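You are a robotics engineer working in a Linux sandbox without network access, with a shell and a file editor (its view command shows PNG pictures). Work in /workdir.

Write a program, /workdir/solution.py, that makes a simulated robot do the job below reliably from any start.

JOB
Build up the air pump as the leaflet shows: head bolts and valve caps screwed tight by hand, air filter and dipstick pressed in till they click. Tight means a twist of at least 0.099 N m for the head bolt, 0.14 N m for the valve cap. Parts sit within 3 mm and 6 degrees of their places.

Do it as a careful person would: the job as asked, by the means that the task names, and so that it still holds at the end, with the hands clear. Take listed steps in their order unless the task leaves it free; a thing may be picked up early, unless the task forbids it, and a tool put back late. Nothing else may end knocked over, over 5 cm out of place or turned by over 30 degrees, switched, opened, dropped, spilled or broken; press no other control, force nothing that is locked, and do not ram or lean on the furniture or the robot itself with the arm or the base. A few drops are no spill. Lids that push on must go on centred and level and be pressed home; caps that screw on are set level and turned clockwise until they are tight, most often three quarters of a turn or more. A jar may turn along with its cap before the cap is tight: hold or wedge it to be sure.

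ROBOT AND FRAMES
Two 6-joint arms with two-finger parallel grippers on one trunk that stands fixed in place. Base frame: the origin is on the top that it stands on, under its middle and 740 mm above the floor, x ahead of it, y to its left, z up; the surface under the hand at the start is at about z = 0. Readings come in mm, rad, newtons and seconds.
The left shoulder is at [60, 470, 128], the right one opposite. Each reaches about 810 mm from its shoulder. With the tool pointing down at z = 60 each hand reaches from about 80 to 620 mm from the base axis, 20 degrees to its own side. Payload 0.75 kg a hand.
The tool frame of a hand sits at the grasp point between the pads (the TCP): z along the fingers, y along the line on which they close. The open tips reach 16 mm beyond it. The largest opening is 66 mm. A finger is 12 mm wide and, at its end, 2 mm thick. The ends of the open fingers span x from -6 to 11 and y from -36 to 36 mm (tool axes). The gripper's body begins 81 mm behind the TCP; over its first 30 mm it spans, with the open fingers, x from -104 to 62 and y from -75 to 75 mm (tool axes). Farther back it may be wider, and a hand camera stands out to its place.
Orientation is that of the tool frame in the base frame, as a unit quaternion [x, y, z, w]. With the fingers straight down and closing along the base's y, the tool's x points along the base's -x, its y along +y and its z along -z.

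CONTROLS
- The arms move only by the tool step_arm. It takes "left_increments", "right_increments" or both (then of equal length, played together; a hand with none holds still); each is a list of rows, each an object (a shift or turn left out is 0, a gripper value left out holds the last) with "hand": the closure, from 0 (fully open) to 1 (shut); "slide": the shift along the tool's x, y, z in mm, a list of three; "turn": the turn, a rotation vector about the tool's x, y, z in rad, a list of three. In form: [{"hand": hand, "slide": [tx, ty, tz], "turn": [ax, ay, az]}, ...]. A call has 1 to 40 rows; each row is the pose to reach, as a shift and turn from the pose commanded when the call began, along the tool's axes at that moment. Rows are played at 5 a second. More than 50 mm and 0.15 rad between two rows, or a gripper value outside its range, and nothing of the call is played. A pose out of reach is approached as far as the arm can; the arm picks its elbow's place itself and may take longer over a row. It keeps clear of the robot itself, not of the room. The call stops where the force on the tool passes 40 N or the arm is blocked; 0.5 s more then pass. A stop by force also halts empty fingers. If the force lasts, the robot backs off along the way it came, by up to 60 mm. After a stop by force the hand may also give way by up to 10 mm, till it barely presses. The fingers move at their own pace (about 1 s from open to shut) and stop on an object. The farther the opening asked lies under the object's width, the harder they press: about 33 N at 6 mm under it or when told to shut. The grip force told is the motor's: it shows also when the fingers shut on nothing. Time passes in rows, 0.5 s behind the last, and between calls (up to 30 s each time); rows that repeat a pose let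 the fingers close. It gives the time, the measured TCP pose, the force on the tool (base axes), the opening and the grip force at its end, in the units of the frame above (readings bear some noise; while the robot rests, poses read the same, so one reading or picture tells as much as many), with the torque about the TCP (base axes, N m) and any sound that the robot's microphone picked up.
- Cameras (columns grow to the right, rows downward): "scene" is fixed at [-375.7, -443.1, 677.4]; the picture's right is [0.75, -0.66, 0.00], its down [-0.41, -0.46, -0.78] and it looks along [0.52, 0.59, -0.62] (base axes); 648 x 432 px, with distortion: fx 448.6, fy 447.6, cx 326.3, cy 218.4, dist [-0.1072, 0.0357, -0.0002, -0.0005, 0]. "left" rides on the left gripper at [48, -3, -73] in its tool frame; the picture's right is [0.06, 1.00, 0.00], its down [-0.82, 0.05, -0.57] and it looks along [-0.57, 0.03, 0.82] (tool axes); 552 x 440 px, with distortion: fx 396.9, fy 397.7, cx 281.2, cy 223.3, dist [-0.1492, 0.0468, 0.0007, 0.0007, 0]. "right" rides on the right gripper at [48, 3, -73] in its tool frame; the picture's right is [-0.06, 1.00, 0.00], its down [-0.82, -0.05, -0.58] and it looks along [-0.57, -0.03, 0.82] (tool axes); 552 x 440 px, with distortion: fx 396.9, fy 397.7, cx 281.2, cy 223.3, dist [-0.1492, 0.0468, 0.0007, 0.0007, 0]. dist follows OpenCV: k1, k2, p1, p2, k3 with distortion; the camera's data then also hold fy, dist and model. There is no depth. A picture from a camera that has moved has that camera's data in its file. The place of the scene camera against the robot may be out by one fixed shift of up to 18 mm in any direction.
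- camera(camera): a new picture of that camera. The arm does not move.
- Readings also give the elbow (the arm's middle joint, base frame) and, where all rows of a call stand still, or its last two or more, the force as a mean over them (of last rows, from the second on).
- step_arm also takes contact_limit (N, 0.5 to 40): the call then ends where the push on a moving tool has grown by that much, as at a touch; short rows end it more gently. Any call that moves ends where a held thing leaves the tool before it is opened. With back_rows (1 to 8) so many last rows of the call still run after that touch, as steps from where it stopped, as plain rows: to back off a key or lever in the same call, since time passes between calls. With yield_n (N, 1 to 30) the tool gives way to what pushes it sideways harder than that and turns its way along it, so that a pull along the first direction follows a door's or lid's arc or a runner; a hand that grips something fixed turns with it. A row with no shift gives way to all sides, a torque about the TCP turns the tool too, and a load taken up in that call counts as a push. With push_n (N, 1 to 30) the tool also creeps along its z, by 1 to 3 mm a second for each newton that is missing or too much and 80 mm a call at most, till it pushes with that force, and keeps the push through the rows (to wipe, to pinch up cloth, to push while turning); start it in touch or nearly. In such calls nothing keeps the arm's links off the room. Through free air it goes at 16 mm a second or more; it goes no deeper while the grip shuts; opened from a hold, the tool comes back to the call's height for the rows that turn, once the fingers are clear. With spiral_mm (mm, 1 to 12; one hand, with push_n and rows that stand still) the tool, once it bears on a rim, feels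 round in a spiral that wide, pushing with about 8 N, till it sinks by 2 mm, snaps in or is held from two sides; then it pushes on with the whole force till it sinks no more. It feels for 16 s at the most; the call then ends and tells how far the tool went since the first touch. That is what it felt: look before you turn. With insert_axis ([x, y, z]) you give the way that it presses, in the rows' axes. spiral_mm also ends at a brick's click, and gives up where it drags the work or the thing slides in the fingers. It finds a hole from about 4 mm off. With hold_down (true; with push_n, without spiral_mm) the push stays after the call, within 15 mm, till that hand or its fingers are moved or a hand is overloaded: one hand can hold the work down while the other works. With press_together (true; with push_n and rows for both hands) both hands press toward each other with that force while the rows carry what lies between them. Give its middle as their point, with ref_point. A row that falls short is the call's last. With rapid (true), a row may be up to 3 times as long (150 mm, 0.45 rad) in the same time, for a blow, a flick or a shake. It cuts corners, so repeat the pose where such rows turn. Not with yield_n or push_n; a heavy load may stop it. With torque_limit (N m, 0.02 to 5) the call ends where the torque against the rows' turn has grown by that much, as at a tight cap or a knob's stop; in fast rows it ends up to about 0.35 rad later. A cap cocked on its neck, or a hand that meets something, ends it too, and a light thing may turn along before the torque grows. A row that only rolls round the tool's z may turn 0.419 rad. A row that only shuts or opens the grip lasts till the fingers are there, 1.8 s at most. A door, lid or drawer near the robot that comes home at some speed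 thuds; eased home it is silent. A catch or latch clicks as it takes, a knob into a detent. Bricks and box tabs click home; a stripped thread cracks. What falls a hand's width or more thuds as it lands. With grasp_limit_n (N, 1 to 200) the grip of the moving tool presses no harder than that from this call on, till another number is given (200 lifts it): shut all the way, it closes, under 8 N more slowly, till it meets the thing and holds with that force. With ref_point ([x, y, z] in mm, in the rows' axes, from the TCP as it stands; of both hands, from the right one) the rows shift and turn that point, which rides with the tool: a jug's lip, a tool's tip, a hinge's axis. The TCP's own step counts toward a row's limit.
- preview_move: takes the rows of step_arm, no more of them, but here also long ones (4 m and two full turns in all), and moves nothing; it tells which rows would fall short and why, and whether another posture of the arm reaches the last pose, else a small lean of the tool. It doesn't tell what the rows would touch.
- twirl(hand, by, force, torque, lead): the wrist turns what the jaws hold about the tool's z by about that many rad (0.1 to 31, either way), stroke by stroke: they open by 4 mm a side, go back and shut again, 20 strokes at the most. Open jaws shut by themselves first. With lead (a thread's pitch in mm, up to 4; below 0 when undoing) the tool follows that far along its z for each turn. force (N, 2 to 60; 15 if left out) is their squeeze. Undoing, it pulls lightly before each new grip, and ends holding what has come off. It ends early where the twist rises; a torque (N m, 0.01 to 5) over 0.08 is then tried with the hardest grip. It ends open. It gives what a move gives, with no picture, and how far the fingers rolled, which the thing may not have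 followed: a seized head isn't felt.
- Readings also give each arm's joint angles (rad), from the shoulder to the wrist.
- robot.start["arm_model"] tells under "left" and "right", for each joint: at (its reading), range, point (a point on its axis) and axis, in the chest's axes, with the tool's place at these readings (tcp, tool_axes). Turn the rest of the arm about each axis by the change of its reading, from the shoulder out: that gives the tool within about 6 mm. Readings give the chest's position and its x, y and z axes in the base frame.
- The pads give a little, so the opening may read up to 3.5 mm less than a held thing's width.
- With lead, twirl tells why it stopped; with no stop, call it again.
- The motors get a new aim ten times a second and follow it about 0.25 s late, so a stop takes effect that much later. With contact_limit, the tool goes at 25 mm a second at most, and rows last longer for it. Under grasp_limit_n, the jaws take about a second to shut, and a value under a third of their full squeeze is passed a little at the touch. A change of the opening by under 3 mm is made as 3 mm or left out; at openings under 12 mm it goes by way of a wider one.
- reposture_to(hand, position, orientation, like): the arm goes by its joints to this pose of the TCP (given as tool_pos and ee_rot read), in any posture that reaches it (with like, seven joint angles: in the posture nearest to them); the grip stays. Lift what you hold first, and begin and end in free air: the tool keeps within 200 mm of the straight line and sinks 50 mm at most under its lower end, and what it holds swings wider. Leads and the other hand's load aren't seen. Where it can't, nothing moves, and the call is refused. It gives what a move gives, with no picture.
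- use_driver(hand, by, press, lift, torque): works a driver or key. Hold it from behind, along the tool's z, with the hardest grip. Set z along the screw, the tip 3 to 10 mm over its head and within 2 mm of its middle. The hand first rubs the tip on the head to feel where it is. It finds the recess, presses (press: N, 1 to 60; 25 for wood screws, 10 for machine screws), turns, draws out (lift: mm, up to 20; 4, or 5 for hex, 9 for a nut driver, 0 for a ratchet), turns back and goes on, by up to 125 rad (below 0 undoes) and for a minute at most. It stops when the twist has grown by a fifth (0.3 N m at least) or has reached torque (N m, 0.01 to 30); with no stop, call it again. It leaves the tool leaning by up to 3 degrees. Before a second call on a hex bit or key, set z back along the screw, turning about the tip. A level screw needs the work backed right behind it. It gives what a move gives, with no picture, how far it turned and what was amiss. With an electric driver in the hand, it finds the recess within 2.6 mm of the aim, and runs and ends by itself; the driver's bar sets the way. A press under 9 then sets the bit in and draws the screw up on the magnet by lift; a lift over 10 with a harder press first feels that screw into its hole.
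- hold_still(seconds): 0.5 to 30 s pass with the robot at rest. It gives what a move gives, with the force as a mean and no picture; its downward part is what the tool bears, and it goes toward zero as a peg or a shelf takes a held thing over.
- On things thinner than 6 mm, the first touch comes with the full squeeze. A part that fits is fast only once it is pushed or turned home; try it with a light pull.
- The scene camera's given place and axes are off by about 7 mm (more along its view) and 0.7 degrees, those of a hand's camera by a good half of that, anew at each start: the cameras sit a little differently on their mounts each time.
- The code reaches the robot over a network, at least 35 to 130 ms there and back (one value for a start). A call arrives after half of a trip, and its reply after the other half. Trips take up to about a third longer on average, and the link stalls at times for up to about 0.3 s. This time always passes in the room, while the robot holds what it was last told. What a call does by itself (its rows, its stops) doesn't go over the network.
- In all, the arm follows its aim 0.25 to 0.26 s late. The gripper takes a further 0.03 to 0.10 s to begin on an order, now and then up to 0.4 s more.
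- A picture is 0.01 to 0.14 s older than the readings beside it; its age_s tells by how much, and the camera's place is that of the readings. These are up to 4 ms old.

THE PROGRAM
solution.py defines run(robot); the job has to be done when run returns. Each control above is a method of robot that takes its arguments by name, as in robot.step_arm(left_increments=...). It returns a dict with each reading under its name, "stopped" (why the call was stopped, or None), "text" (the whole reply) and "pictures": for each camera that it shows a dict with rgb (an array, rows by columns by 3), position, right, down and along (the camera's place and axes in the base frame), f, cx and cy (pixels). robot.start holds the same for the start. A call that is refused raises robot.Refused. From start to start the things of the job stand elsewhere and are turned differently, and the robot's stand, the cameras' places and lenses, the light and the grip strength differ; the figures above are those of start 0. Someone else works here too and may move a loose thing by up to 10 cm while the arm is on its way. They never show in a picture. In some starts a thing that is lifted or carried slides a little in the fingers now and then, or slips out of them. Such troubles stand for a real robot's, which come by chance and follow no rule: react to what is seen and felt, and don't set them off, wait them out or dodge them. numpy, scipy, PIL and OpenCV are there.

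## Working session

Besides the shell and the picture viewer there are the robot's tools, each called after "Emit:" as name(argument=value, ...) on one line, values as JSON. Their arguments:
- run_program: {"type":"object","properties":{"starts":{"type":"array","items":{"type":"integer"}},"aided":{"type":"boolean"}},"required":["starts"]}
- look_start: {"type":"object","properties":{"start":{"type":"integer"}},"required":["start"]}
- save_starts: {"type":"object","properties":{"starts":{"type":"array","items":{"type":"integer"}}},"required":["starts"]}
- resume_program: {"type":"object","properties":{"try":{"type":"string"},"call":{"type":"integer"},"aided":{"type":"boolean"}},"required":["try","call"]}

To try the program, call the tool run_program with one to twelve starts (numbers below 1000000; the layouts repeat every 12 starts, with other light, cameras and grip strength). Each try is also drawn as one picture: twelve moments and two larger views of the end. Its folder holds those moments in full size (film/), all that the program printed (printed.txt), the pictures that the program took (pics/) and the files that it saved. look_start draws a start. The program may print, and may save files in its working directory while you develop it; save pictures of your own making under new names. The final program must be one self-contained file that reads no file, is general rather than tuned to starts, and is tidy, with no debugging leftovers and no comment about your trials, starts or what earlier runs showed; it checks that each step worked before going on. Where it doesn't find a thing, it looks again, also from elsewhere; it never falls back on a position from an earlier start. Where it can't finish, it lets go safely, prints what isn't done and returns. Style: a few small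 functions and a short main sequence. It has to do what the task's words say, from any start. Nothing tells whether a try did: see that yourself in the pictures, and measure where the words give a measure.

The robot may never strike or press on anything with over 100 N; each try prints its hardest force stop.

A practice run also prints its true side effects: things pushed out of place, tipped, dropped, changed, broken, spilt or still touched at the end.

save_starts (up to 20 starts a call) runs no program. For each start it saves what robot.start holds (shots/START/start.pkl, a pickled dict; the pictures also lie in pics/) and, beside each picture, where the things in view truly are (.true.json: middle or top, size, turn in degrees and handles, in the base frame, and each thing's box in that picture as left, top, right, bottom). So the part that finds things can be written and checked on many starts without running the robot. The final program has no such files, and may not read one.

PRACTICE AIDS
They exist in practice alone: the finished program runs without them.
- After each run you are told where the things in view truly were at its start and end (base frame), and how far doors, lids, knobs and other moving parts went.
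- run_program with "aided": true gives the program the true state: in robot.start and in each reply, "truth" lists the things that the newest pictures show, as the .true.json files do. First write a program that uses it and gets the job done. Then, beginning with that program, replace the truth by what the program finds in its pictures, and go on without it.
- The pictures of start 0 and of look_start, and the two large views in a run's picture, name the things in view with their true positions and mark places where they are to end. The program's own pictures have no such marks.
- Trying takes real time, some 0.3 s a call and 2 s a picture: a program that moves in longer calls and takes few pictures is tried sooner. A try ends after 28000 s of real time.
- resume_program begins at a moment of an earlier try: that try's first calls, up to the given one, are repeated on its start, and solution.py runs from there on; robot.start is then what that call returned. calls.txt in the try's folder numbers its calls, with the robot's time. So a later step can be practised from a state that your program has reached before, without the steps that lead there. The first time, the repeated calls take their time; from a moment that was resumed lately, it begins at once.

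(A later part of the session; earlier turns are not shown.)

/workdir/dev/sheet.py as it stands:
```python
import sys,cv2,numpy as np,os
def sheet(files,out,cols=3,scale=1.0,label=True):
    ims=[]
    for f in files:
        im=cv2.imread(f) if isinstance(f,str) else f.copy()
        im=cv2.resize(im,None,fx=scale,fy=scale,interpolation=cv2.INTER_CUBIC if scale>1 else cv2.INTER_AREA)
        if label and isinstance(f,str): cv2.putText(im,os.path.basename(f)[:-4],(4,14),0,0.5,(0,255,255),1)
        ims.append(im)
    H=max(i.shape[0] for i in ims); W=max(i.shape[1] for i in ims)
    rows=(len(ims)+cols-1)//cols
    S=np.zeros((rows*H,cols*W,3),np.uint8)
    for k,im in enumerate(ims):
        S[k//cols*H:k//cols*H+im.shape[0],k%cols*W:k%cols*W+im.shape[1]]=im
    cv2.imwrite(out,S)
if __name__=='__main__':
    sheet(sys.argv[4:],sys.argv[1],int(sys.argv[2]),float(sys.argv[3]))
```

View /workdir/v/a.png

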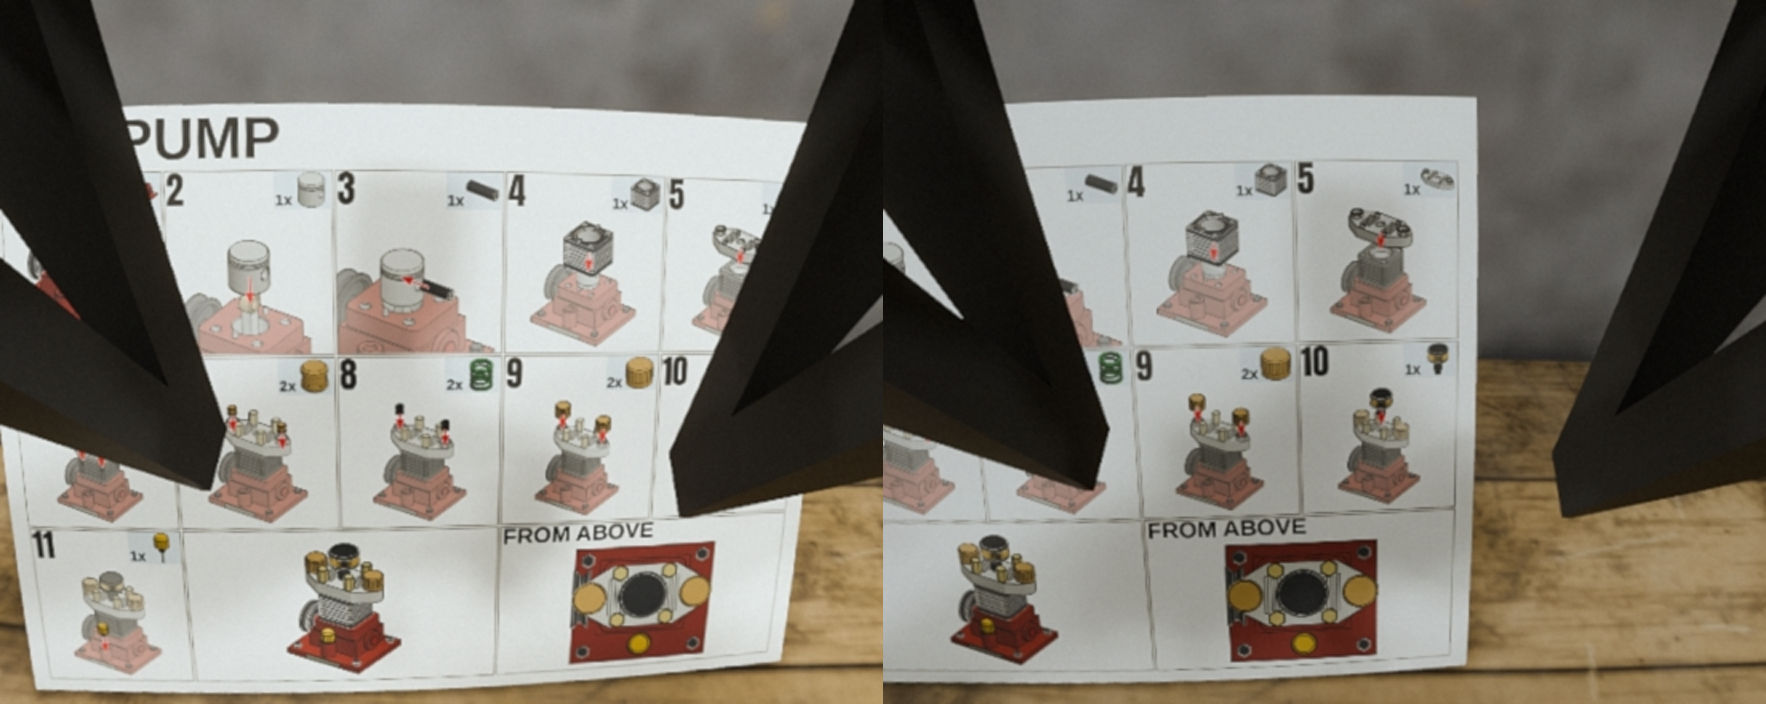

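View /workdir/v/b.png

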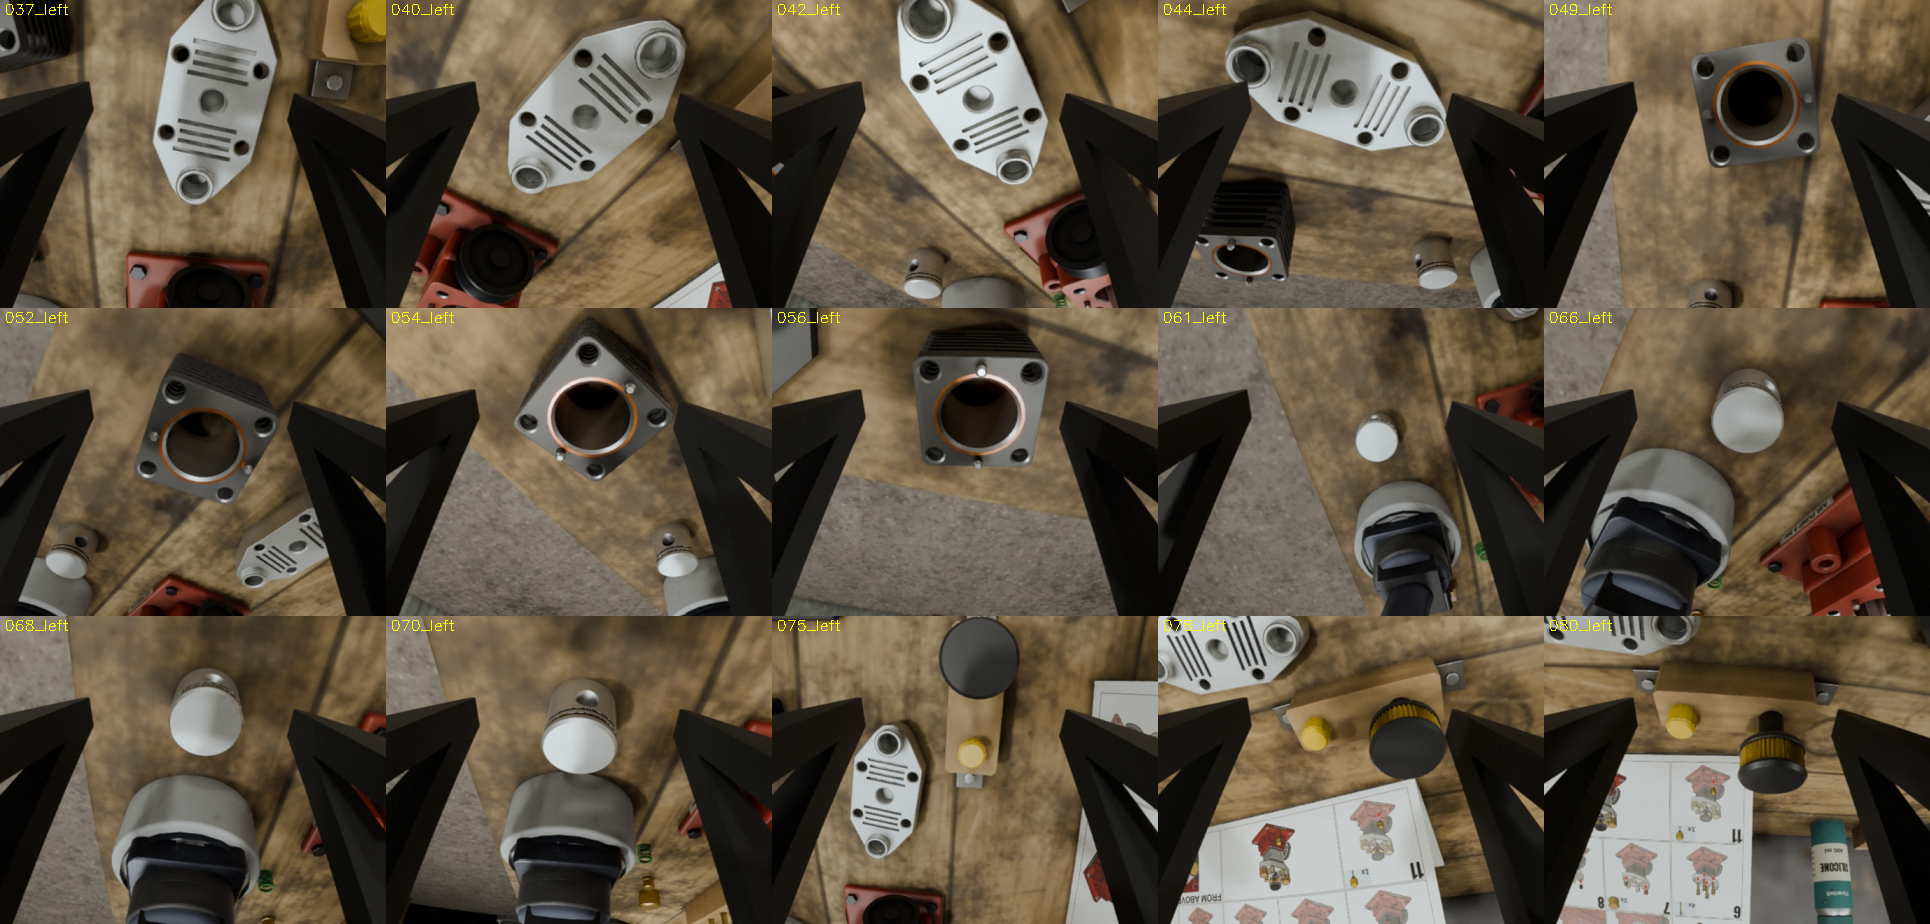

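View /workdir/v/c.png

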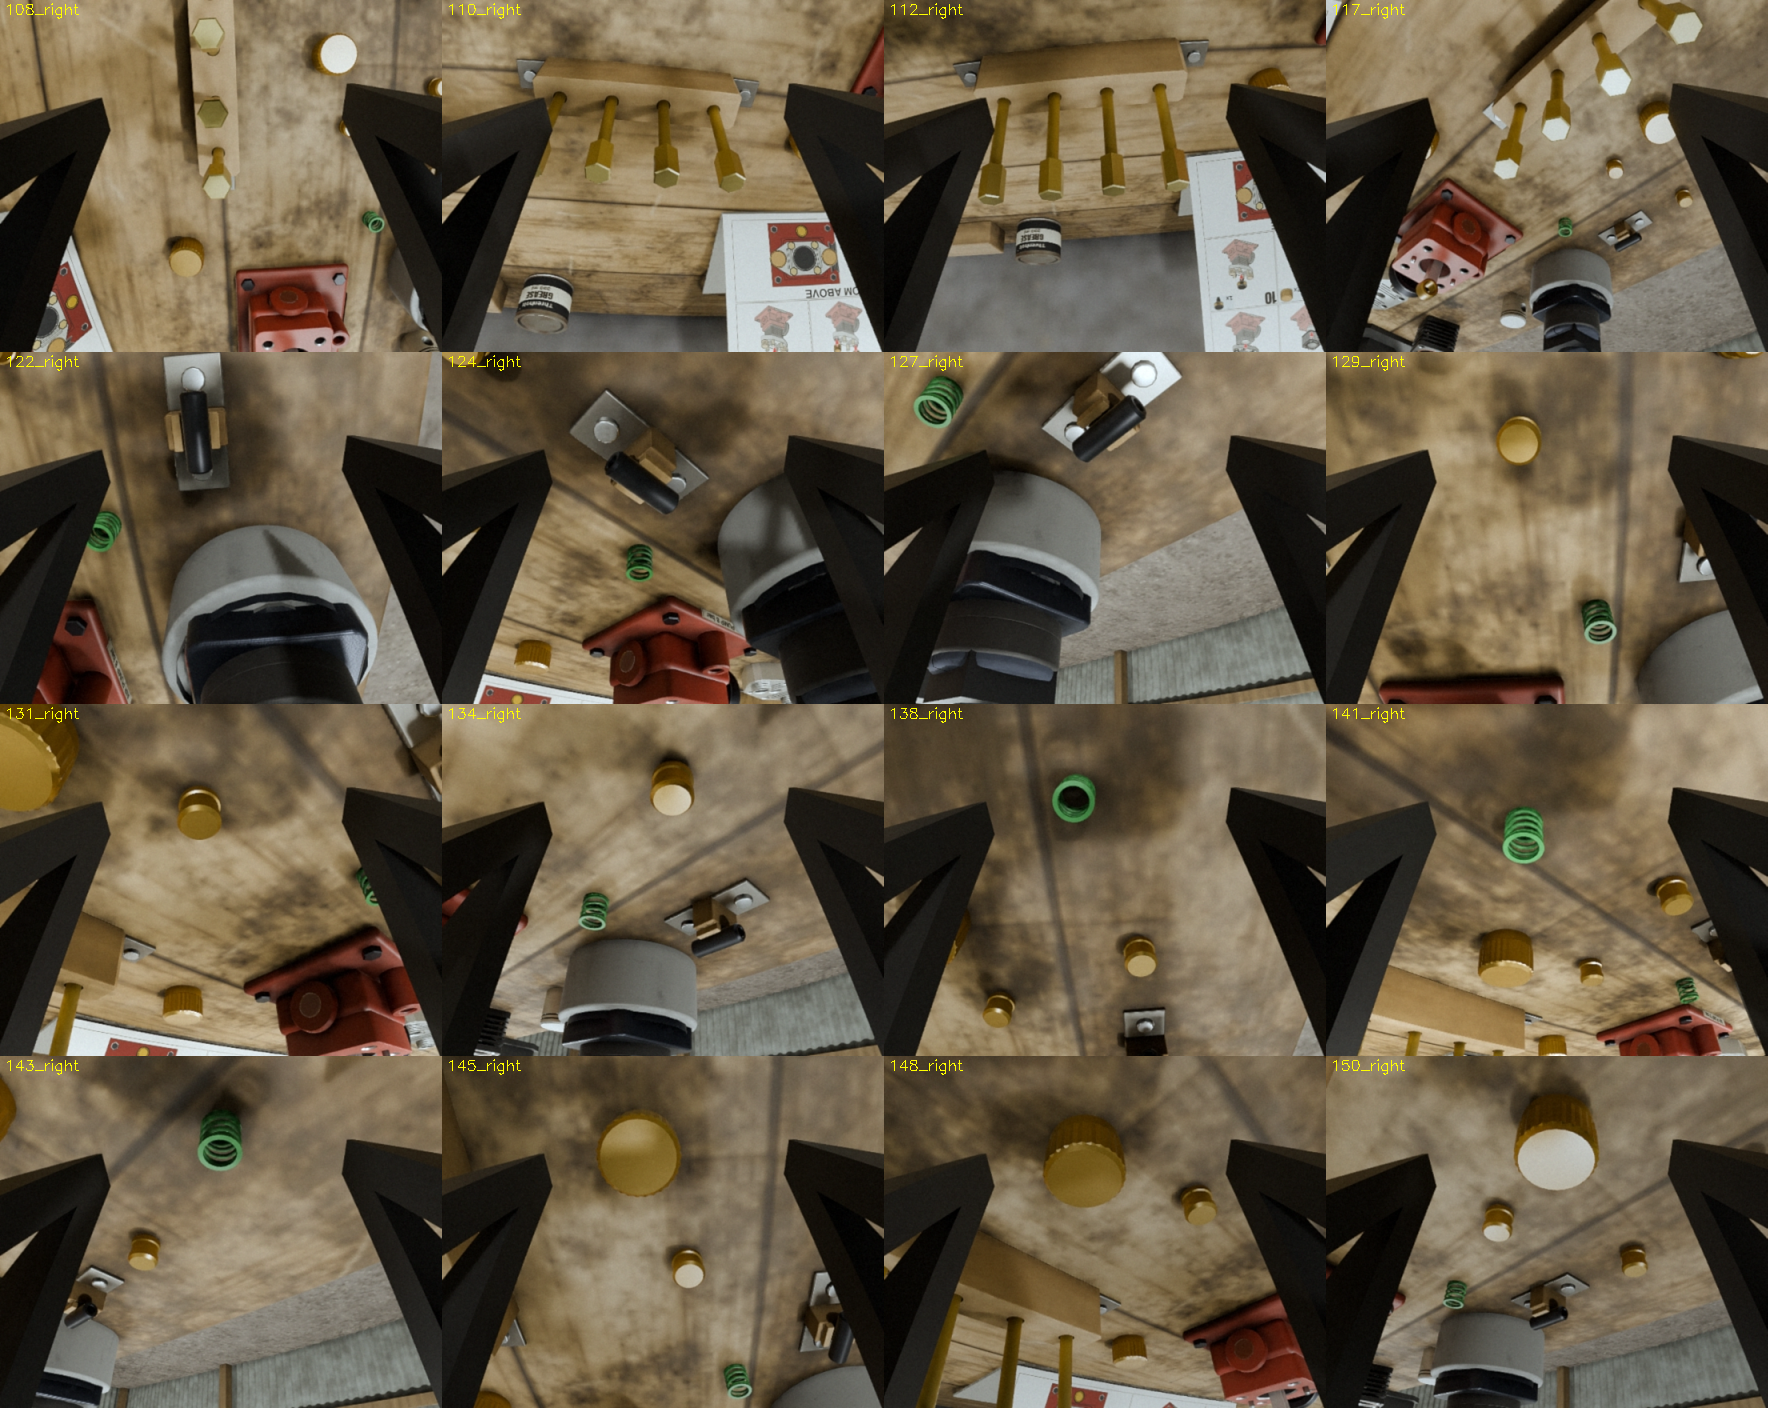

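```bash
cd /workdir; cat > dev/geo.py <<'EOF'
import numpy as np, cv2, pickle
from scipy.spatial.transform import Rotation as Rot
from scipy.ndimage import map_coordinates
np.set_printoptions(linewidth=200,precision=2,suppress=True)
def pose(p=(0,0,0),R=None):
    T=np.eye(4); T[:3,3]=p
    if R is not None: T[:3,:3]=R
    return T
def rotv(w): return cv2.Rodrigues(np.array(w,float))[0]
def logR(R): return Rot.from_matrix(R).as_rotvec()
def inv(T): return np.linalg.inv(T)
def ap(T,P): return P@T[:3,:3].T+T[:3,3]
def Rz(d): return rotv([0,0,np.radians(d)])
def camT(p):
    R=np.array([p['right'],p['down'],p['along']]).T; u,_,v=np.linalg.svd(R); return pose(p['position'],u@v)
def proj(p,X):
    x=X[:,:2]/np.maximum(X[:,2:],1); r2=np.minimum((x**2).sum(1,keepdims=True),2); k=p['dist']
    d=x*(1+k[0]*r2+k[1]*r2**2)+2*x.prod(1,keepdims=True)*[k[2],k[3]]+(r2+2*x**2)*[k[3],k[2]]
    return d*[p['f'],p['fy']]+[p['cx'],p['cy']]
def rays(p,uv):
    K=np.array([[p['f'],0,p['cx']],[0,p['fy'],p['cy']],[0,0,1]])
    x=cv2.undistortPointsIter(np.array(uv,float).reshape(-1,1,2),K,np.array(p['dist'],float),None,None,(3,30,1e-8)).reshape(-1,2)
    return np.c_[x,np.ones(len(x))]
def onz(p,T,uv,z):
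    d=rays(p,uv)@T[:3,:3].T; return T[:3,3]+d*((z-T[2,3])/d[:,2:])
def load(run):
    L=pickle.load(open(f'/workdir/runs/{run}/log.pkl','rb')); out=[]; last={}
    for w,r in L:
        if w=='pic':
            h,p=list(r['pictures'].items())[0]; p=dict(p); p['h']=h; p['tag']=r.get('tag'); p['rd']=last; p['T']=camT(p); p['run']=run; p['truth']=r.get('truth'); out.append(p)
        else: last=r
    return out
def ring(r,z,x=0,y=0,n=32):
    a=(np.arange(n)+.5)*2*np.pi/n; c,s=np.cos(a),np.sin(a)
    return np.c_[x+r*c,y+r*s,z+0*a,-s,c,0*a,0*a]
def line(a,b,n=10,rho=0):
    a,b=np.array(a,float),np.array(b,float); t=(np.arange(n)[:,None]+.5)/n
    return np.c_[a+(b-a)*t,np.tile((b-a)/np.linalg.norm(b-a),(n,1)),np.full(n,rho)]
def wall(r,z0,z1,x=0,y=0,n=8): return np.vstack([line((x,y,z0),(x,y,z1),n,s*r) for s in (-1,1)])
def loop(poly,z,n=10,trim=0):
    P=np.c_[np.array(poly,float),np.full(len(poly),z)]; Q=np.roll(P,-1,0); u=(Q-P)/np.linalg.norm(Q-P,axis=1)[:,None]
    return np.vstack([line(a+trim*d,b-trim*d,n) for a,b,d in zip(P,Q,u)])
def moved(T,E): return np.c_[ap(T,E[:,:3]),E[:,3:6]@T[:3,:3].T,E[:,6:]]
def rect(x0,x1,y0,y1): return [(x0,y0),(x1,y0),(x1,y1),(x0,y1)]
def ngon(r,n=16,x=0,y=0,a0=0): return [(x+r*np.cos(a),y+r*np.sin(a)) for a in np.arange(n)*2*np.pi/n+a0]
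def prism(poly,z0,z1):
    P=np.array(poly,float); d=np.roll(P,-1,0)-P; n=np.c_[d[:,1],-d[:,0]]; n/=np.linalg.norm(n,axis=1)[:,None]
    return np.vstack([np.c_[n,0*n[:,0],-(n*P).sum(1)],[0,0,1,-z1],[0,0,-1,z0]])
def cyl(r,z0,z1,x=0,y=0): return prism(ngon(r,16,x,y),z0,z1)
def smoved(T,S): return S@inv(T)
def hidden(X,solids,m=.25):
    h=np.zeros(len(X),bool)
    for S in solids:
        a=X@S[:,:3].T; b=S[:,3]+m
        with np.errstate(divide='ignore',invalid='ignore'): t=-b/a
        h|=np.maximum(np.where(a<0,t,0).max(1),0)<np.minimum(np.where(a>0,t,1).min(1),1)
    return h
def resolve(E):
    s=np.cross(E[:,3:6],E[:,:3]); d=np.linalg.norm(s,axis=1,keepdims=True); s=s/d; k=np.clip(E[:,6:7]/d,-.99,.99)
    return E[:,:3]+E[:,6:7]*(s*np.sqrt(1-k*k)+np.cross(E[:,3:6],s)*k)
def feat(p):
    if 'F' not in p:
        im=np.sqrt(p['rgb'].astype(np.float32)+8)*16
        r,g,b=cv2.split(im); F=cv2.merge([(r+g+b)/3,(r-g)*1.5,((r+g)/2-b)*1.2]); p['F']=cv2.GaussianBlur(F,(0,0),.7)
    return p['F']
def fmask(p):
    if 'M' not in p:
        M=np.zeros(p['rgb'].shape[:2],np.uint8)
        if p['h']!='scene':
            cv2.fillPoly(M,[np.array([[0,135],[140,100],[150,170],[45,440],[0,440]]),np.array([[552,120],[415,92],[400,165],[495,440],[552,440]])],1)
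        p['M']=M
    return p['M']
def shown(p,E,solids):
    X=resolve(E); uv=proj(p,X); t=proj(p,X+.1*E[:,3:6])-uv; n=np.c_[t[:,1],-t[:,0]]; n/=np.linalg.norm(n,axis=1)[:,None]+1e-12
    H,W=p['rgb'].shape[:2]
    ok=(X[:,2]>20)&(uv[:,0]>3)&(uv[:,0]<W-4)&(uv[:,1]>3)&(uv[:,1]<H-4)&~hidden(X,solids)
    i=np.clip(uv.astype(int),0,[W-1,H-1]); ok&=fmask(p)[i[:,1],i[:,0]]==0
    return X,uv,n,ok
def search(p,uv,n,R):
    s=np.arange(-R-1,R+1.01,.5); t=np.c_[-n[:,1],n[:,0]]; prof=0
    for k in (-1,0,1):
        q=(uv[:,None]+k*t[:,None]+s[None,:,None]*n[:,None]).astype(np.float32)
        prof=prof+cv2.remap(feat(p),q[...,0],q[...,1],cv2.INTER_LINEAR,borderMode=cv2.BORDER_REPLICATE)/3
    g=np.linalg.norm(prof[:,2:]-prof[:,:-2],axis=2); s=s[1:-1]
    pk=(g[:,1:-1]>=g[:,:-2])&(g[:,1:-1]>g[:,2:])
    sc=pk*np.sqrt(g[:,1:-1])*np.exp(-.5*(s[1:-1]/(.6*R))**2); j=sc.argmax(1)+1; i=np.arange(len(g))
    a,b,c=g[i,j-1],g[i,j],g[i,j+1]
    return s[j]+.25*np.clip((a-c)/np.minimum(a-2*b+c,-1e-6),-1,1),b*pk[i,j-1]
def draw(p,items,solids=(),z=1,crop=None):
    im=cv2.resize(p['rgb'][...,::-1],None,fx=z,fy=z,interpolation=cv2.INTER_CUBIC); allu=[]
    for E in items:
        X,uv,n,ok=shown(p,E,solids); allu.append(uv[ok])
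        for u in uv[ok]: cv2.circle(im,tuple(((u+.5)*z-.5).round().astype(int).tolist()),1 if z>1.5 else 0,(255,255,0),-1)
    if crop:
        u=np.vstack(allu); c=((u.min(0)+u.max(0))/2*z) if len(u) else np.zeros(2)
        im=cv2.getRectSubPix(im,(crop,crop),tuple(c.round()))
    return im
def coarse(p,E,solids,R=60):
    X,uv,n,ok=shown(p,E,[S for S in solids]); F=feat(p)
    gx=cv2.Sobel(F,-1,1,0)/8; gy=cv2.Sobel(F,-1,0,1)/8
    sc=np.zeros((2*R+1,2*R+1),np.float32); b=(np.arctan2(n[:,1],n[:,0])/np.pi*12).round().astype(int)%12
    for k in range(12):
        a=k*np.pi/12; g=np.linalg.norm(gx*np.cos(a)+gy*np.sin(a),axis=2); g2=np.linalg.norm(-gx*np.sin(a)+gy*np.cos(a),axis=2)
        g=np.maximum(g-g2,0); g=g/(g+4)*(fmask(p)==0); g=cv2.GaussianBlur(cv2.dilate(g.astype(np.float32),np.ones((3,3))),(0,0),1.2); g=np.pad(g,R,constant_values=.15)
        for u in uv[ok&(b==k)].round().astype(int): sc+=g[u[1]:u[1]+2*R+1,u[0]:u[0]+2*R+1]
    j=np.unravel_index(sc.argmax(),sc.shape); return np.array([j[1]-R,j[0]-R]),uv[ok].mean(0),sc.max()/ok.sum()
EOF
python3 - <<'EOF'
import sys; sys.path.insert(0,'/workdir/dev')
from geo import *
P=load('002_start0'); p=P[8]
uv=np.array([(340,277),(836,245),(408,718),(840,690),(607,492),(432,492),(783,480),(600,140),(175,240),(1003,200),(640,797),(584,240),(628,742),(283,277),(397,277)])/4+[110,0]
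print(onz(p,p['T'],uv,56))
EOF
```

```text
[[131.64  18.55  56.  ]
 [132.2   64.72  56.  ]
 [178.76  17.57  56.  ]
 [178.68  64.27  56.  ]
 [154.84  41.49  56.  ]
 [153.49  24.08  56.  ]
 [154.79  58.99  56.  ]
 [121.46  43.89  56.  ]
 [126.72   3.67  56.  ]
 [128.91  80.08  56.  ]
 [190.59  41.83  56.  ]
 [130.19  41.61  56.  ]
 [183.49  41.11  56.  ]
 [131.13  13.18  56.  ]
 [132.13  23.89  56.  ]]
```

```bash
cd /workdir; cat > dev/bundle.py <<'EOF'
from geo import *
import json,os
def Rx(d): return rotv([np.radians(d),0,0])
def Ry(d): return rotv([0,np.radians(d),0])
G=dict(
 c_deck=57,c_hx=22.5,c_hy=22.5,c_hr=5.2,c_dx=33,c_dy=37,c_br=17,c_x0=-58,c_x1=50,c_y0=-58,c_y1=58,c_pz=7,c_bx0=-49,c_bx1=41,c_by=48,c_bz=12,
 c_ox=-46,c_oy=0,c_oz=38,c_or=10,c_oi=4.5,c_ez=82,c_er=9,c_ew=6,c_ei=5.5,c_uz=30,c_ur=27,c_uy0=48,c_uy1=66,c_wx=24,c_wz=63,c_wr=1.5,
 b_w=29,b_h=50,b_hx=22.5,b_hr=5.2,b_r1=23,b_r2=21,b_r3=18.7,
 h_h=20,h_w=29,h_l1=29,h_l2=62,h_w2=11,h_hx=22.5,h_hr=5.2,h_cr=8,h_vy=50,h_vr=11,h_vi=8,h_vz=28,
 p_r=18,p_rt=17.5,p_h=34,p_hz=14,p_hr=6,
 v_r=7.5,v_rt=6.5,v_h=14, s_r=7,s_ri=5,s_h=15, k_r=14.5,k_rt=13.3,k_h=22,
 t_r=7.5,t_h=104,t_z=82,t_sr=4,
 f_r=22,f_rt=21,f_h=60,f_z=36,f_sr=7, d_r=9.5,d_rt=8,d_h=43,d_z=27,
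 n_r=5,n_l=15,n_ri=3.5)
if os.path.exists('/workdir/dev/G.json'): G.update(json.load(open('/workdir/dev/G.json')))
class O:
    def __init__(s,d): s.__dict__.update(d)
Q4=[(1,1),(1,-1),(-1,1),(-1,-1)]
def model(name,G):
    g=O(G)
    if name=='crankcase':
        Y=pose([0,0,g.c_ez],Rx(-90)); U=pose([0,0,g.c_uz],Rx(-90))
        E=[ring(g.c_hr,g.c_deck,a*g.c_hx,b*g.c_hy,16) for a,b in Q4]+[ring(g.c_br,g.c_deck),loop(rect(-g.c_dx,g.c_dx,-g.c_dy,g.c_dy),g.c_deck,14,7),
           loop(rect(g.c_x0,g.c_x1,g.c_y0,g.c_y1),g.c_pz,16,5),ring(g.c_or,g.c_oz,g.c_ox,g.c_oy,20),ring(g.c_oi,g.c_oz,g.c_ox,g.c_oy,12)]
        E+=[ring(5.3,g.c_bz,x,y,12) for x in (g.c_bx0,g.c_bx1) for y in (-g.c_by,g.c_by)]
        E+=[moved(Y,np.vstack([ring(g.c_er,-g.c_ew,n=20),ring(g.c_er,g.c_ew,n=20),wall(g.c_er,-g.c_ew,g.c_ew,n=4),ring(g.c_ei,-g.c_ew,n=12),ring(g.c_ei,g.c_ew,n=12)]))]
        E+=[moved(U,np.vstack([ring(g.c_ur,g.c_uy0),ring(g.c_ur,g.c_uy1)]))]
        S=[prism(rect(-g.c_dx,g.c_dx,-g.c_dy,g.c_dy),0,g.c_deck),prism(rect(-36,36,-42,42),0,40),prism(rect(g.c_x0,g.c_x1,g.c_y0,g.c_y1),0,g.c_pz),cyl(g.c_or,0,g.c_oz,g.c_ox,g.c_oy),
           smoved(Y,cyl(g.c_er,-g.c_ew,g.c_ew)),prism(rect(-7,7,-5,5),50,75),smoved(U,cyl(g.c_ur,g.c_uy0,g.c_uy1))]
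    if name=='cylinder barrel':
        E=[ring(g.b_hr,g.b_h,a*g.b_hx,b*g.b_hx,16) for a,b in Q4]+[ring(r,g.b_h) for r in (g.b_r1,g.b_r3)]+[loop(rect(-g.b_w,g.b_w,-g.b_w,g.b_w),g.b_h,12,5),loop(rect(-g.b_w,g.b_w,-g.b_w,g.b_w),0,12,5)]
        S=[prism(rect(-g.b_w,g.b_w,-g.b_w,g.b_w),0,g.b_h)]
    if name=='cylinder head':
        poly=[(g.h_w,-g.h_l1),(g.h_w,g.h_l1),(g.h_w2,g.h_l2),(-g.h_w2,g.h_l2),(-g.h_w,g.h_l1),(-g.h_w,-g.h_l1),(-g.h_w2,-g.h_l2),(g.h_w2,-g.h_l2)]
        E=[ring(g.h_hr,g.h_h,a*g.h_hx,b*g.h_hx,16) for a,b in Q4]+[ring(g.h_cr,g.h_h,n=20),loop(poly,g.h_h,8,4),loop(poly,0,8,4)]+[ring(r,g.h_vz,0,s*g.h_vy,20) for s in (-1,1) for r in (g.h_vr,g.h_vi)]
        S=[prism(poly,0,g.h_h)]+[cyl(g.h_vr,0,g.h_vz,0,s*g.h_vy) for s in (-1,1)]
    if name=='piston':
        a=(np.arange(16)+.5)*np.pi/8; x=g.p_hr*np.cos(a); E=[ring(g.p_rt,g.p_h),ring(g.p_r,0),wall(g.p_r,0,g.p_h)]
        for s in (-1,1): E.append(np.c_[x,s*np.sqrt(g.p_r**2-x*x),g.p_hz+g.p_hr*np.sin(a),-np.sin(a),0*a,np.cos(a),0*a])
        S=[cyl(g.p_r,0,g.p_h)]
    if name in('brass valve','valve cap'):
        r,rt,h=(g.v_r,g.v_rt,g.v_h) if name=='brass valve' else (g.k_r,g.k_rt,g.k_h)
        E=[ring(rt,h),ring(r,0),wall(r,0,h)]; S=[cyl(r,0,h)]
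    if name=='valve spring':
        E=[ring(g.s_r,g.s_h),ring(g.s_ri,g.s_h),ring(g.s_r,0),wall(g.s_r,0,g.s_h)]; S=[cyl(g.s_r,0,g.s_h)]
    if name=='head bolt':
        hx=ngon(g.t_r,6); E=[loop(hx,g.t_h,4,1),loop(hx,g.t_z,4,1),wall(g.t_sr,30,g.t_z,n=12)]+[line((x,y,g.t_z),(x,y,g.t_h),5) for x,y in hx]; S=[prism(hx,g.t_z,g.t_h),cyl(g.t_sr,0,g.t_z)]
    if name=='air filter':
        E=[ring(g.f_rt,g.f_h),ring(g.f_r,g.f_z),wall(g.f_r,g.f_z,g.f_h),wall(g.f_sr,14,g.f_z)]; S=[cyl(g.f_r,g.f_z,g.f_h)]
    if name=='dipstick':
        E=[ring(g.d_rt,g.d_h),ring(g.d_r,g.d_z),wall(g.d_r,g.d_z,g.d_h)]; S=[cyl(g.d_r,g.d_z,g.d_h)]
    if name=='piston pin':
        E=[moved(pose(R=Rx(-90)),np.vstack([ring(g.n_r,-g.n_l,n=16),ring(g.n_r,g.n_l,n=16),wall(g.n_r,-g.n_l,g.n_l)]))]; S=[smoved(pose(R=Rx(-90)),cyl(g.n_r,-g.n_l,g.n_l))]
    return np.vstack(E),S
def world(start):
    t=json.load(open(f'/workdir/shots/{start}/pics/000_scene.true.json'))['things']; W=[['crankcase',pose([151,50,0])]]
    for o in t:
        if o['name']=='leaflet': continue
        c=o['centre']; pin=o['name']=='piston pin'
        W.append([o['name'],pose([c[0],c[1],20.5 if pin else o['foot_top_z'][0]],Rz(0 if pin else o['yaw']+90))])
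    return W
MAST=[cyl(46,0,45),smoved(pose(R=Ry(-20)),cyl(34,0,600))]
def scene(W,G,C,names=None):
    M={n:model(n,G) for n in set(w[0] for w in W)}; Ci=inv(C)
    E=[moved(Ci@T,M[n][0]) for n,T in W]; S=[smoved(Ci@T,s) for n,T in W for s in M[n][1]]+[smoved(Ci,s) for s in MAST]
    return E,S
def step(d): return pose(d[:3],rotv(d[3:]))
def fitcam(p,W,G,C,Rs=(10,7,5,3,3),use=None):
    for R in Rs:
        E,S=scene(W,G,C); E=np.vstack([e for e,w in zip(E,W) if use is None or w[0] in use]); X,uv,n,ok=shown(p,E,S); X,uv,n=X[ok],uv[ok],n[ok]
        r,g=search(p,uv,n,R)
        Jp=np.stack([((proj(p,X+.01*e)-uv)*n).sum(1)/.01 for e in np.eye(3)],1); Jm=-np.c_[Jp,np.cross(X,Jp)]
        d=np.zeros(6); e0=inv(p['T'])@C; e0=np.r_[e0[:3,3],logR(e0[:3,:3])]; L=np.diag(1/np.array([10,10,10,.06,.06,.06])**2)
        for i in range(6):
            w=g/(g+5)/(1+((r-Jm@d)/(R/5))**2)**2/(R/2)**2; d=np.linalg.solve(Jm.T@(w[:,None]*Jm)+L,Jm.T@(w*r)-L@e0)
        C=C@step(d)
    return C,np.mean((np.abs(r-Jm@d)<1)&(g>3)),len(r)
def init(p,W,G,use=None):
    E,S=scene(W,G,p['T']); E=np.vstack([e for e,w in zip(E,W) if use is None or w[0] in use]); d,c,s=coarse(p,E,S)
    a,b=rays(p,[c,c+d]); a/=np.linalg.norm(a); b/=np.linalg.norm(b)
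    return p['T']@pose(R=rotv(np.cross(b,a)))
EOF
cat > dev/t1.py <<'EOF'
from bundle import *
from sheet import sheet
P=[p for p in load('004_start0') if p['tag']=='case']; W=world(0); out=[]
for p in P:
    C=init(p,W,G,['crankcase']); C,q,n=fitcam(p,W,G,C,use=['crankcase'])
    print(p['h'],q,n,C[:3,3]-p['T'][:3,3],np.degrees(logR(C[:3,:3]@p['T'][:3,:3].T)))
    E,S=scene(W,G,C); out.append(draw(p,E[:1],S,1.6,480))
sheet([out[i] for i in (0,2,4,5,8,9,12,13)],'/workdir/v/a.png',4)
EOF
cd dev; python3 t1.py
```

```text
left 0.4764705882352941 340 [-7.49 -5.59  4.05] [-0.23  0.63 -0.17]
left 0.5573770491803278 366 [-7.29  1.28 -7.63] [-1.87  0.53  0.29]
left 0.4885245901639344 305 [ 0.45 -4.16 -3.55] [-0.67  1.92  0.15]
left 0.4983164983164983 297 [-6.35 -2.79 -3.41] [-1.62  1.86 -0.22]
left 0.584070796460177 339 [-1.15  0.84 -4.17] [-1.02  0.96  0.18]
left 0.4482758620689655 290 [-1.22 -4.35 -0.27] [-2.04  0.94  0.13]
left 0.5360824742268041 291 [-10.13  -4.53  -2.58] [-1.3   2.03 -0.13]
left 0.5376712328767124 292 [ 0.37 -2.95 -4.84] [-0.52  2.89  0.25]
right 0.35514018691588783 321 [-10.5    5.71  -0.73] [3.92 0.66 1.08]
right 0.32954545454545453 352 [-5.15  4.58 -3.14] [4.09 2.15 0.62]
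right 0.32459016393442625 305 [-4.49  2.78  0.7 ] [4.47 1.79 1.01]
right 0.33226837060702874 313 [-5.33  3.04 -0.53] [4.31 4.62 0.22]
right 0.48823529411764705 340 [-2.16  4.4  -4.79] [2.58 0.51 1.13]
right 0.5255474452554745 274 [-3.68  7.38 -2.9 ] [4.85 1.73 0.47]
right 0.3539518900343643 291 [-5.15  1.21 -1.99] [4.55 5.05 0.98]
right 0.3935018050541516 277 [-5.14  6.38  1.39] [4.25 1.91 0.18]
```

View /workdir/v/a.png

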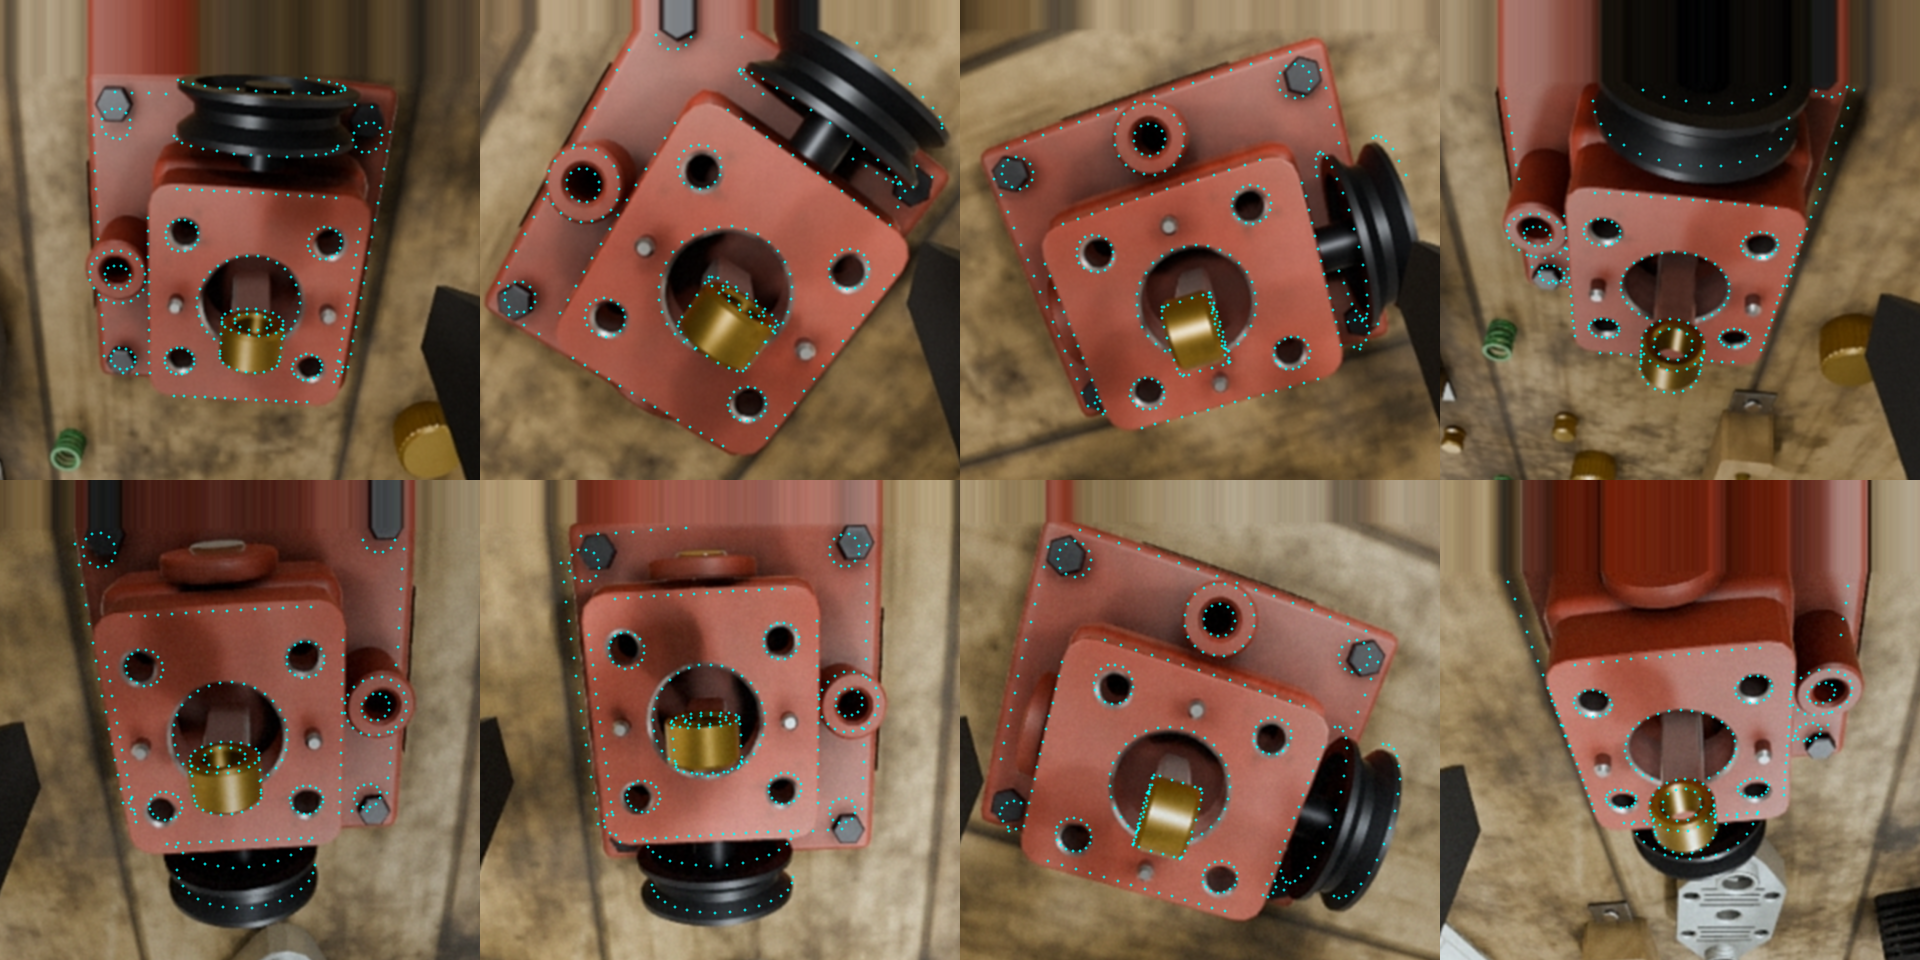

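```bash
cd /workdir/dev; cat >> bundle.py <<'EOF'
def bundle(P,Ws,G,keys,Rs,fixed={},use=None,G0=None):
    G0=G0 or dict(G); obj=[(s,i) for s in Ws for i in range(len(Ws[s]))]; nk=len(keys); no=3*len(obj); N=nk+no+6*len(P)
    for R in Rs:
        H=np.zeros((N,N)); b=np.zeros(N); blocks=[]
        names=set(w[0] for W in Ws.values() for w in W)
        dM={}
        for n in names:
            E0=model(n,G)[0]; dM[n]=[]
            for j,k in enumerate(keys):
                E1=model(n,{**G,k:G[k]+.01})[0]
                if np.abs(E1-E0).max()>0: dM[n].append((j,E1))
        for ip,p in enumerate(P):
            W=Ws[p['s']]; Es,S=scene(W,G,p['C']); Ci=inv(p['C']); p['q']=[]
            for io,((nm,T),E) in enumerate(zip(W,Es)):
                if use and nm not in use: continue
                c=ap(Ci,T[:3,3][None])[0]
                if c[2]<30 or np.linalg.norm(c)>330 or np.hypot(c[0],c[1])>c[2]*1.1+60: continue
                X,uv,n,ok=shown(p,E,S)
                if ok.sum()<10: continue
                X,uv,n=X[ok],uv[ok],n[ok]; r,g=search(p,uv,n,R)
                Jp=np.stack([((proj(p,X+.01*e)-uv)*n).sum(1)/.01 for e in np.eye(3)],1); Jm=-np.c_[Jp,np.cross(X,Jp)]
                Jg=[((resolve(moved(Ci@T,E1[ok]))-X)*Jp).sum(1)/.01 for j,E1 in dM[nm]]
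                Jw=Jp@Ci[:3,:3]; Xw=ap(p['C'],X)-T[:3,3]; Jo=np.c_[Jw[:,:2],np.cross(Xw,Jw)[:,2]]
                o=nk+3*obj.index((p['s'],io)); idx=[j for j,_ in dM[nm]]+[o,o+1,o+2]+list(range(nk+no+6*ip,nk+no+6*ip+6))
                blocks.append((np.array(idx),np.column_stack(Jg+[Jo,Jm]),r,g)); p['q']+=list((np.abs(r)<.8)&(g>3))
        d=np.zeros(N)
        for it in range(4):
            H=np.zeros((N,N)); b=np.zeros(N)
            for idx,Jm,r,g in blocks:
                w=g/(g+5)/(1+((r-Jm@d[idx])/max(R/4,.6))**2)**2/(R/2)**2; H[np.ix_(idx,idx)]+=Jm.T@(w[:,None]*Jm); b[idx]+=Jm.T@(w*r)
            for j,k in enumerate(keys):
                s=.02 if k in fixed else 2; H[j,j]+=1/s**2; b[j]+=(fixed.get(k,G[k])-G[k])/s**2
            for j,(s,i) in enumerate(obj):
                T0=world(s)[i][1]; T=Ws[s][i][1]; e=np.r_[T0[:2,3]-T[:2,3],logR(T0[:3,:3]@T[:3,:3].T)[2]]; sg=np.array([.3,.3,.005]) if i else np.array([3,3,.0005])
                a=np.arange(3)+nk+3*j; H[a,a]+=1/sg**2; b[a]+=e/sg**2
            for ip,p in enumerate(P):
                e0=inv(p['C'])@p['T']; e0=np.r_[e0[:3,3],logR(e0[:3,:3])]; L=1/np.array([10,10,10,.06,.06,.06])**2; a=np.arange(6)+nk+no+6*ip; H[a,a]+=L; b[a]+=L*e0
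            d=np.linalg.solve(H,b)
        for j,k in enumerate(keys): G[k]+=d[j]
        for j,(s,i) in enumerate(obj):
            e=d[nk+3*j:nk+3*j+3]; T=Ws[s][i][1]; T[:2,3]+=e[:2]; T[:3,:3]=rotv([0,0,e[2]])@T[:3,:3]
        for ip,p in enumerate(P): p['C']=p['C']@step(d[nk+no+6*ip:nk+no+6*ip+6])
        print(R,np.mean([np.mean(p['q']) for p in P if p['q']]),flush=True)
    sd=np.sqrt(np.diag(np.linalg.inv(H)))
    print('  '.join(f'{k}={G[k]:.2f}±{sd[j]:.2f}' for j,k in enumerate(keys)))
EOF
sed -i 's/c_dx=33,c_dy=37/c_dx=34,c_dy=38.5/; s/c_y0=-58,c_y1=58/c_y0=-61,c_y1=61/; s/c_by=48/c_by=51/' bundle.py
cat > t2.py <<'EOF'
from bundle import *
from sheet import sheet
P=[]
for s in (0,5):
    for p in load(f'004_start{s}'):
        if p['tag']=='case': p['s']=s; P.append(p)
Ws={s:world(s)[:1] for s in (0,5)}
for p in P:
    W=Ws[p['s']]; p['C']=fitcam(p,W,G,init(p,W,G,['crankcase']),use=['crankcase'])[0]
keys=[k for k in G if k[:2]=='c_']
bundle(P,Ws,G,keys,[10,10,8,8,6,6,4,4,3,3,2,2],fixed=dict(c_hx=22.5,c_deck=57))
json.dump(G,open('G.json','w'))
out=[]
for p in P:
    E,S=scene(Ws[p['s']],G,p['C']); out.append(draw(p,E[:1],S,2,600))
sheet([out[i] for i in (0,2,5,9,12,13)],'/workdir/v/a.png',3)
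EOF
time python3 t2.py
```

```text
10 0.32020570872971155
10 0.38757507825086784
8 0.5470330769212122
8 0.6438506685737942
6 0.7250690921190052
6 0.7543847886237316
4 0.779142663321418
4 0.7805219946120606
3 0.7878573586769915
3 0.7870247131702951
2 0.7993243412661629
2 0.7986721161721394
c_deck=57.00±0.02  c_hx=22.50±0.02  c_hy=22.49±0.03  c_hr=4.00±0.01  c_dx=33.90±0.05  c_dy=38.02±0.05  c_br=16.12±0.03  c_x0=-63.27±0.12  c_x1=46.39±0.10  c_y0=-63.45±0.11  c_y1=63.29±0.13  c_pz=5.44±0.23  c_bx0=-52.30±0.10  c_bx1=36.06±0.10  c_by=52.23±0.08  c_bz=13.60±0.16  c_ox=-48.12±0.07  c_oy=-0.03±0.04  c_oz=36.52±0.12  c_or=11.38±0.04  c_oi=4.95±0.04  c_ez=82.41±0.09  c_er=8.30±0.04  c_ew=6.10±0.02  c_ei=8.12±0.05  c_uz=37.79±0.12  c_ur=27.28±0.07  c_uy0=48.95±0.07  c_uy1=64.33±0.09  c_wx=24.00±2.00  c_wz=63.00±2.00  c_wr=1.50±2.00
real	0m10.985s
user	0m10.154s
sys	0m1.135s
```

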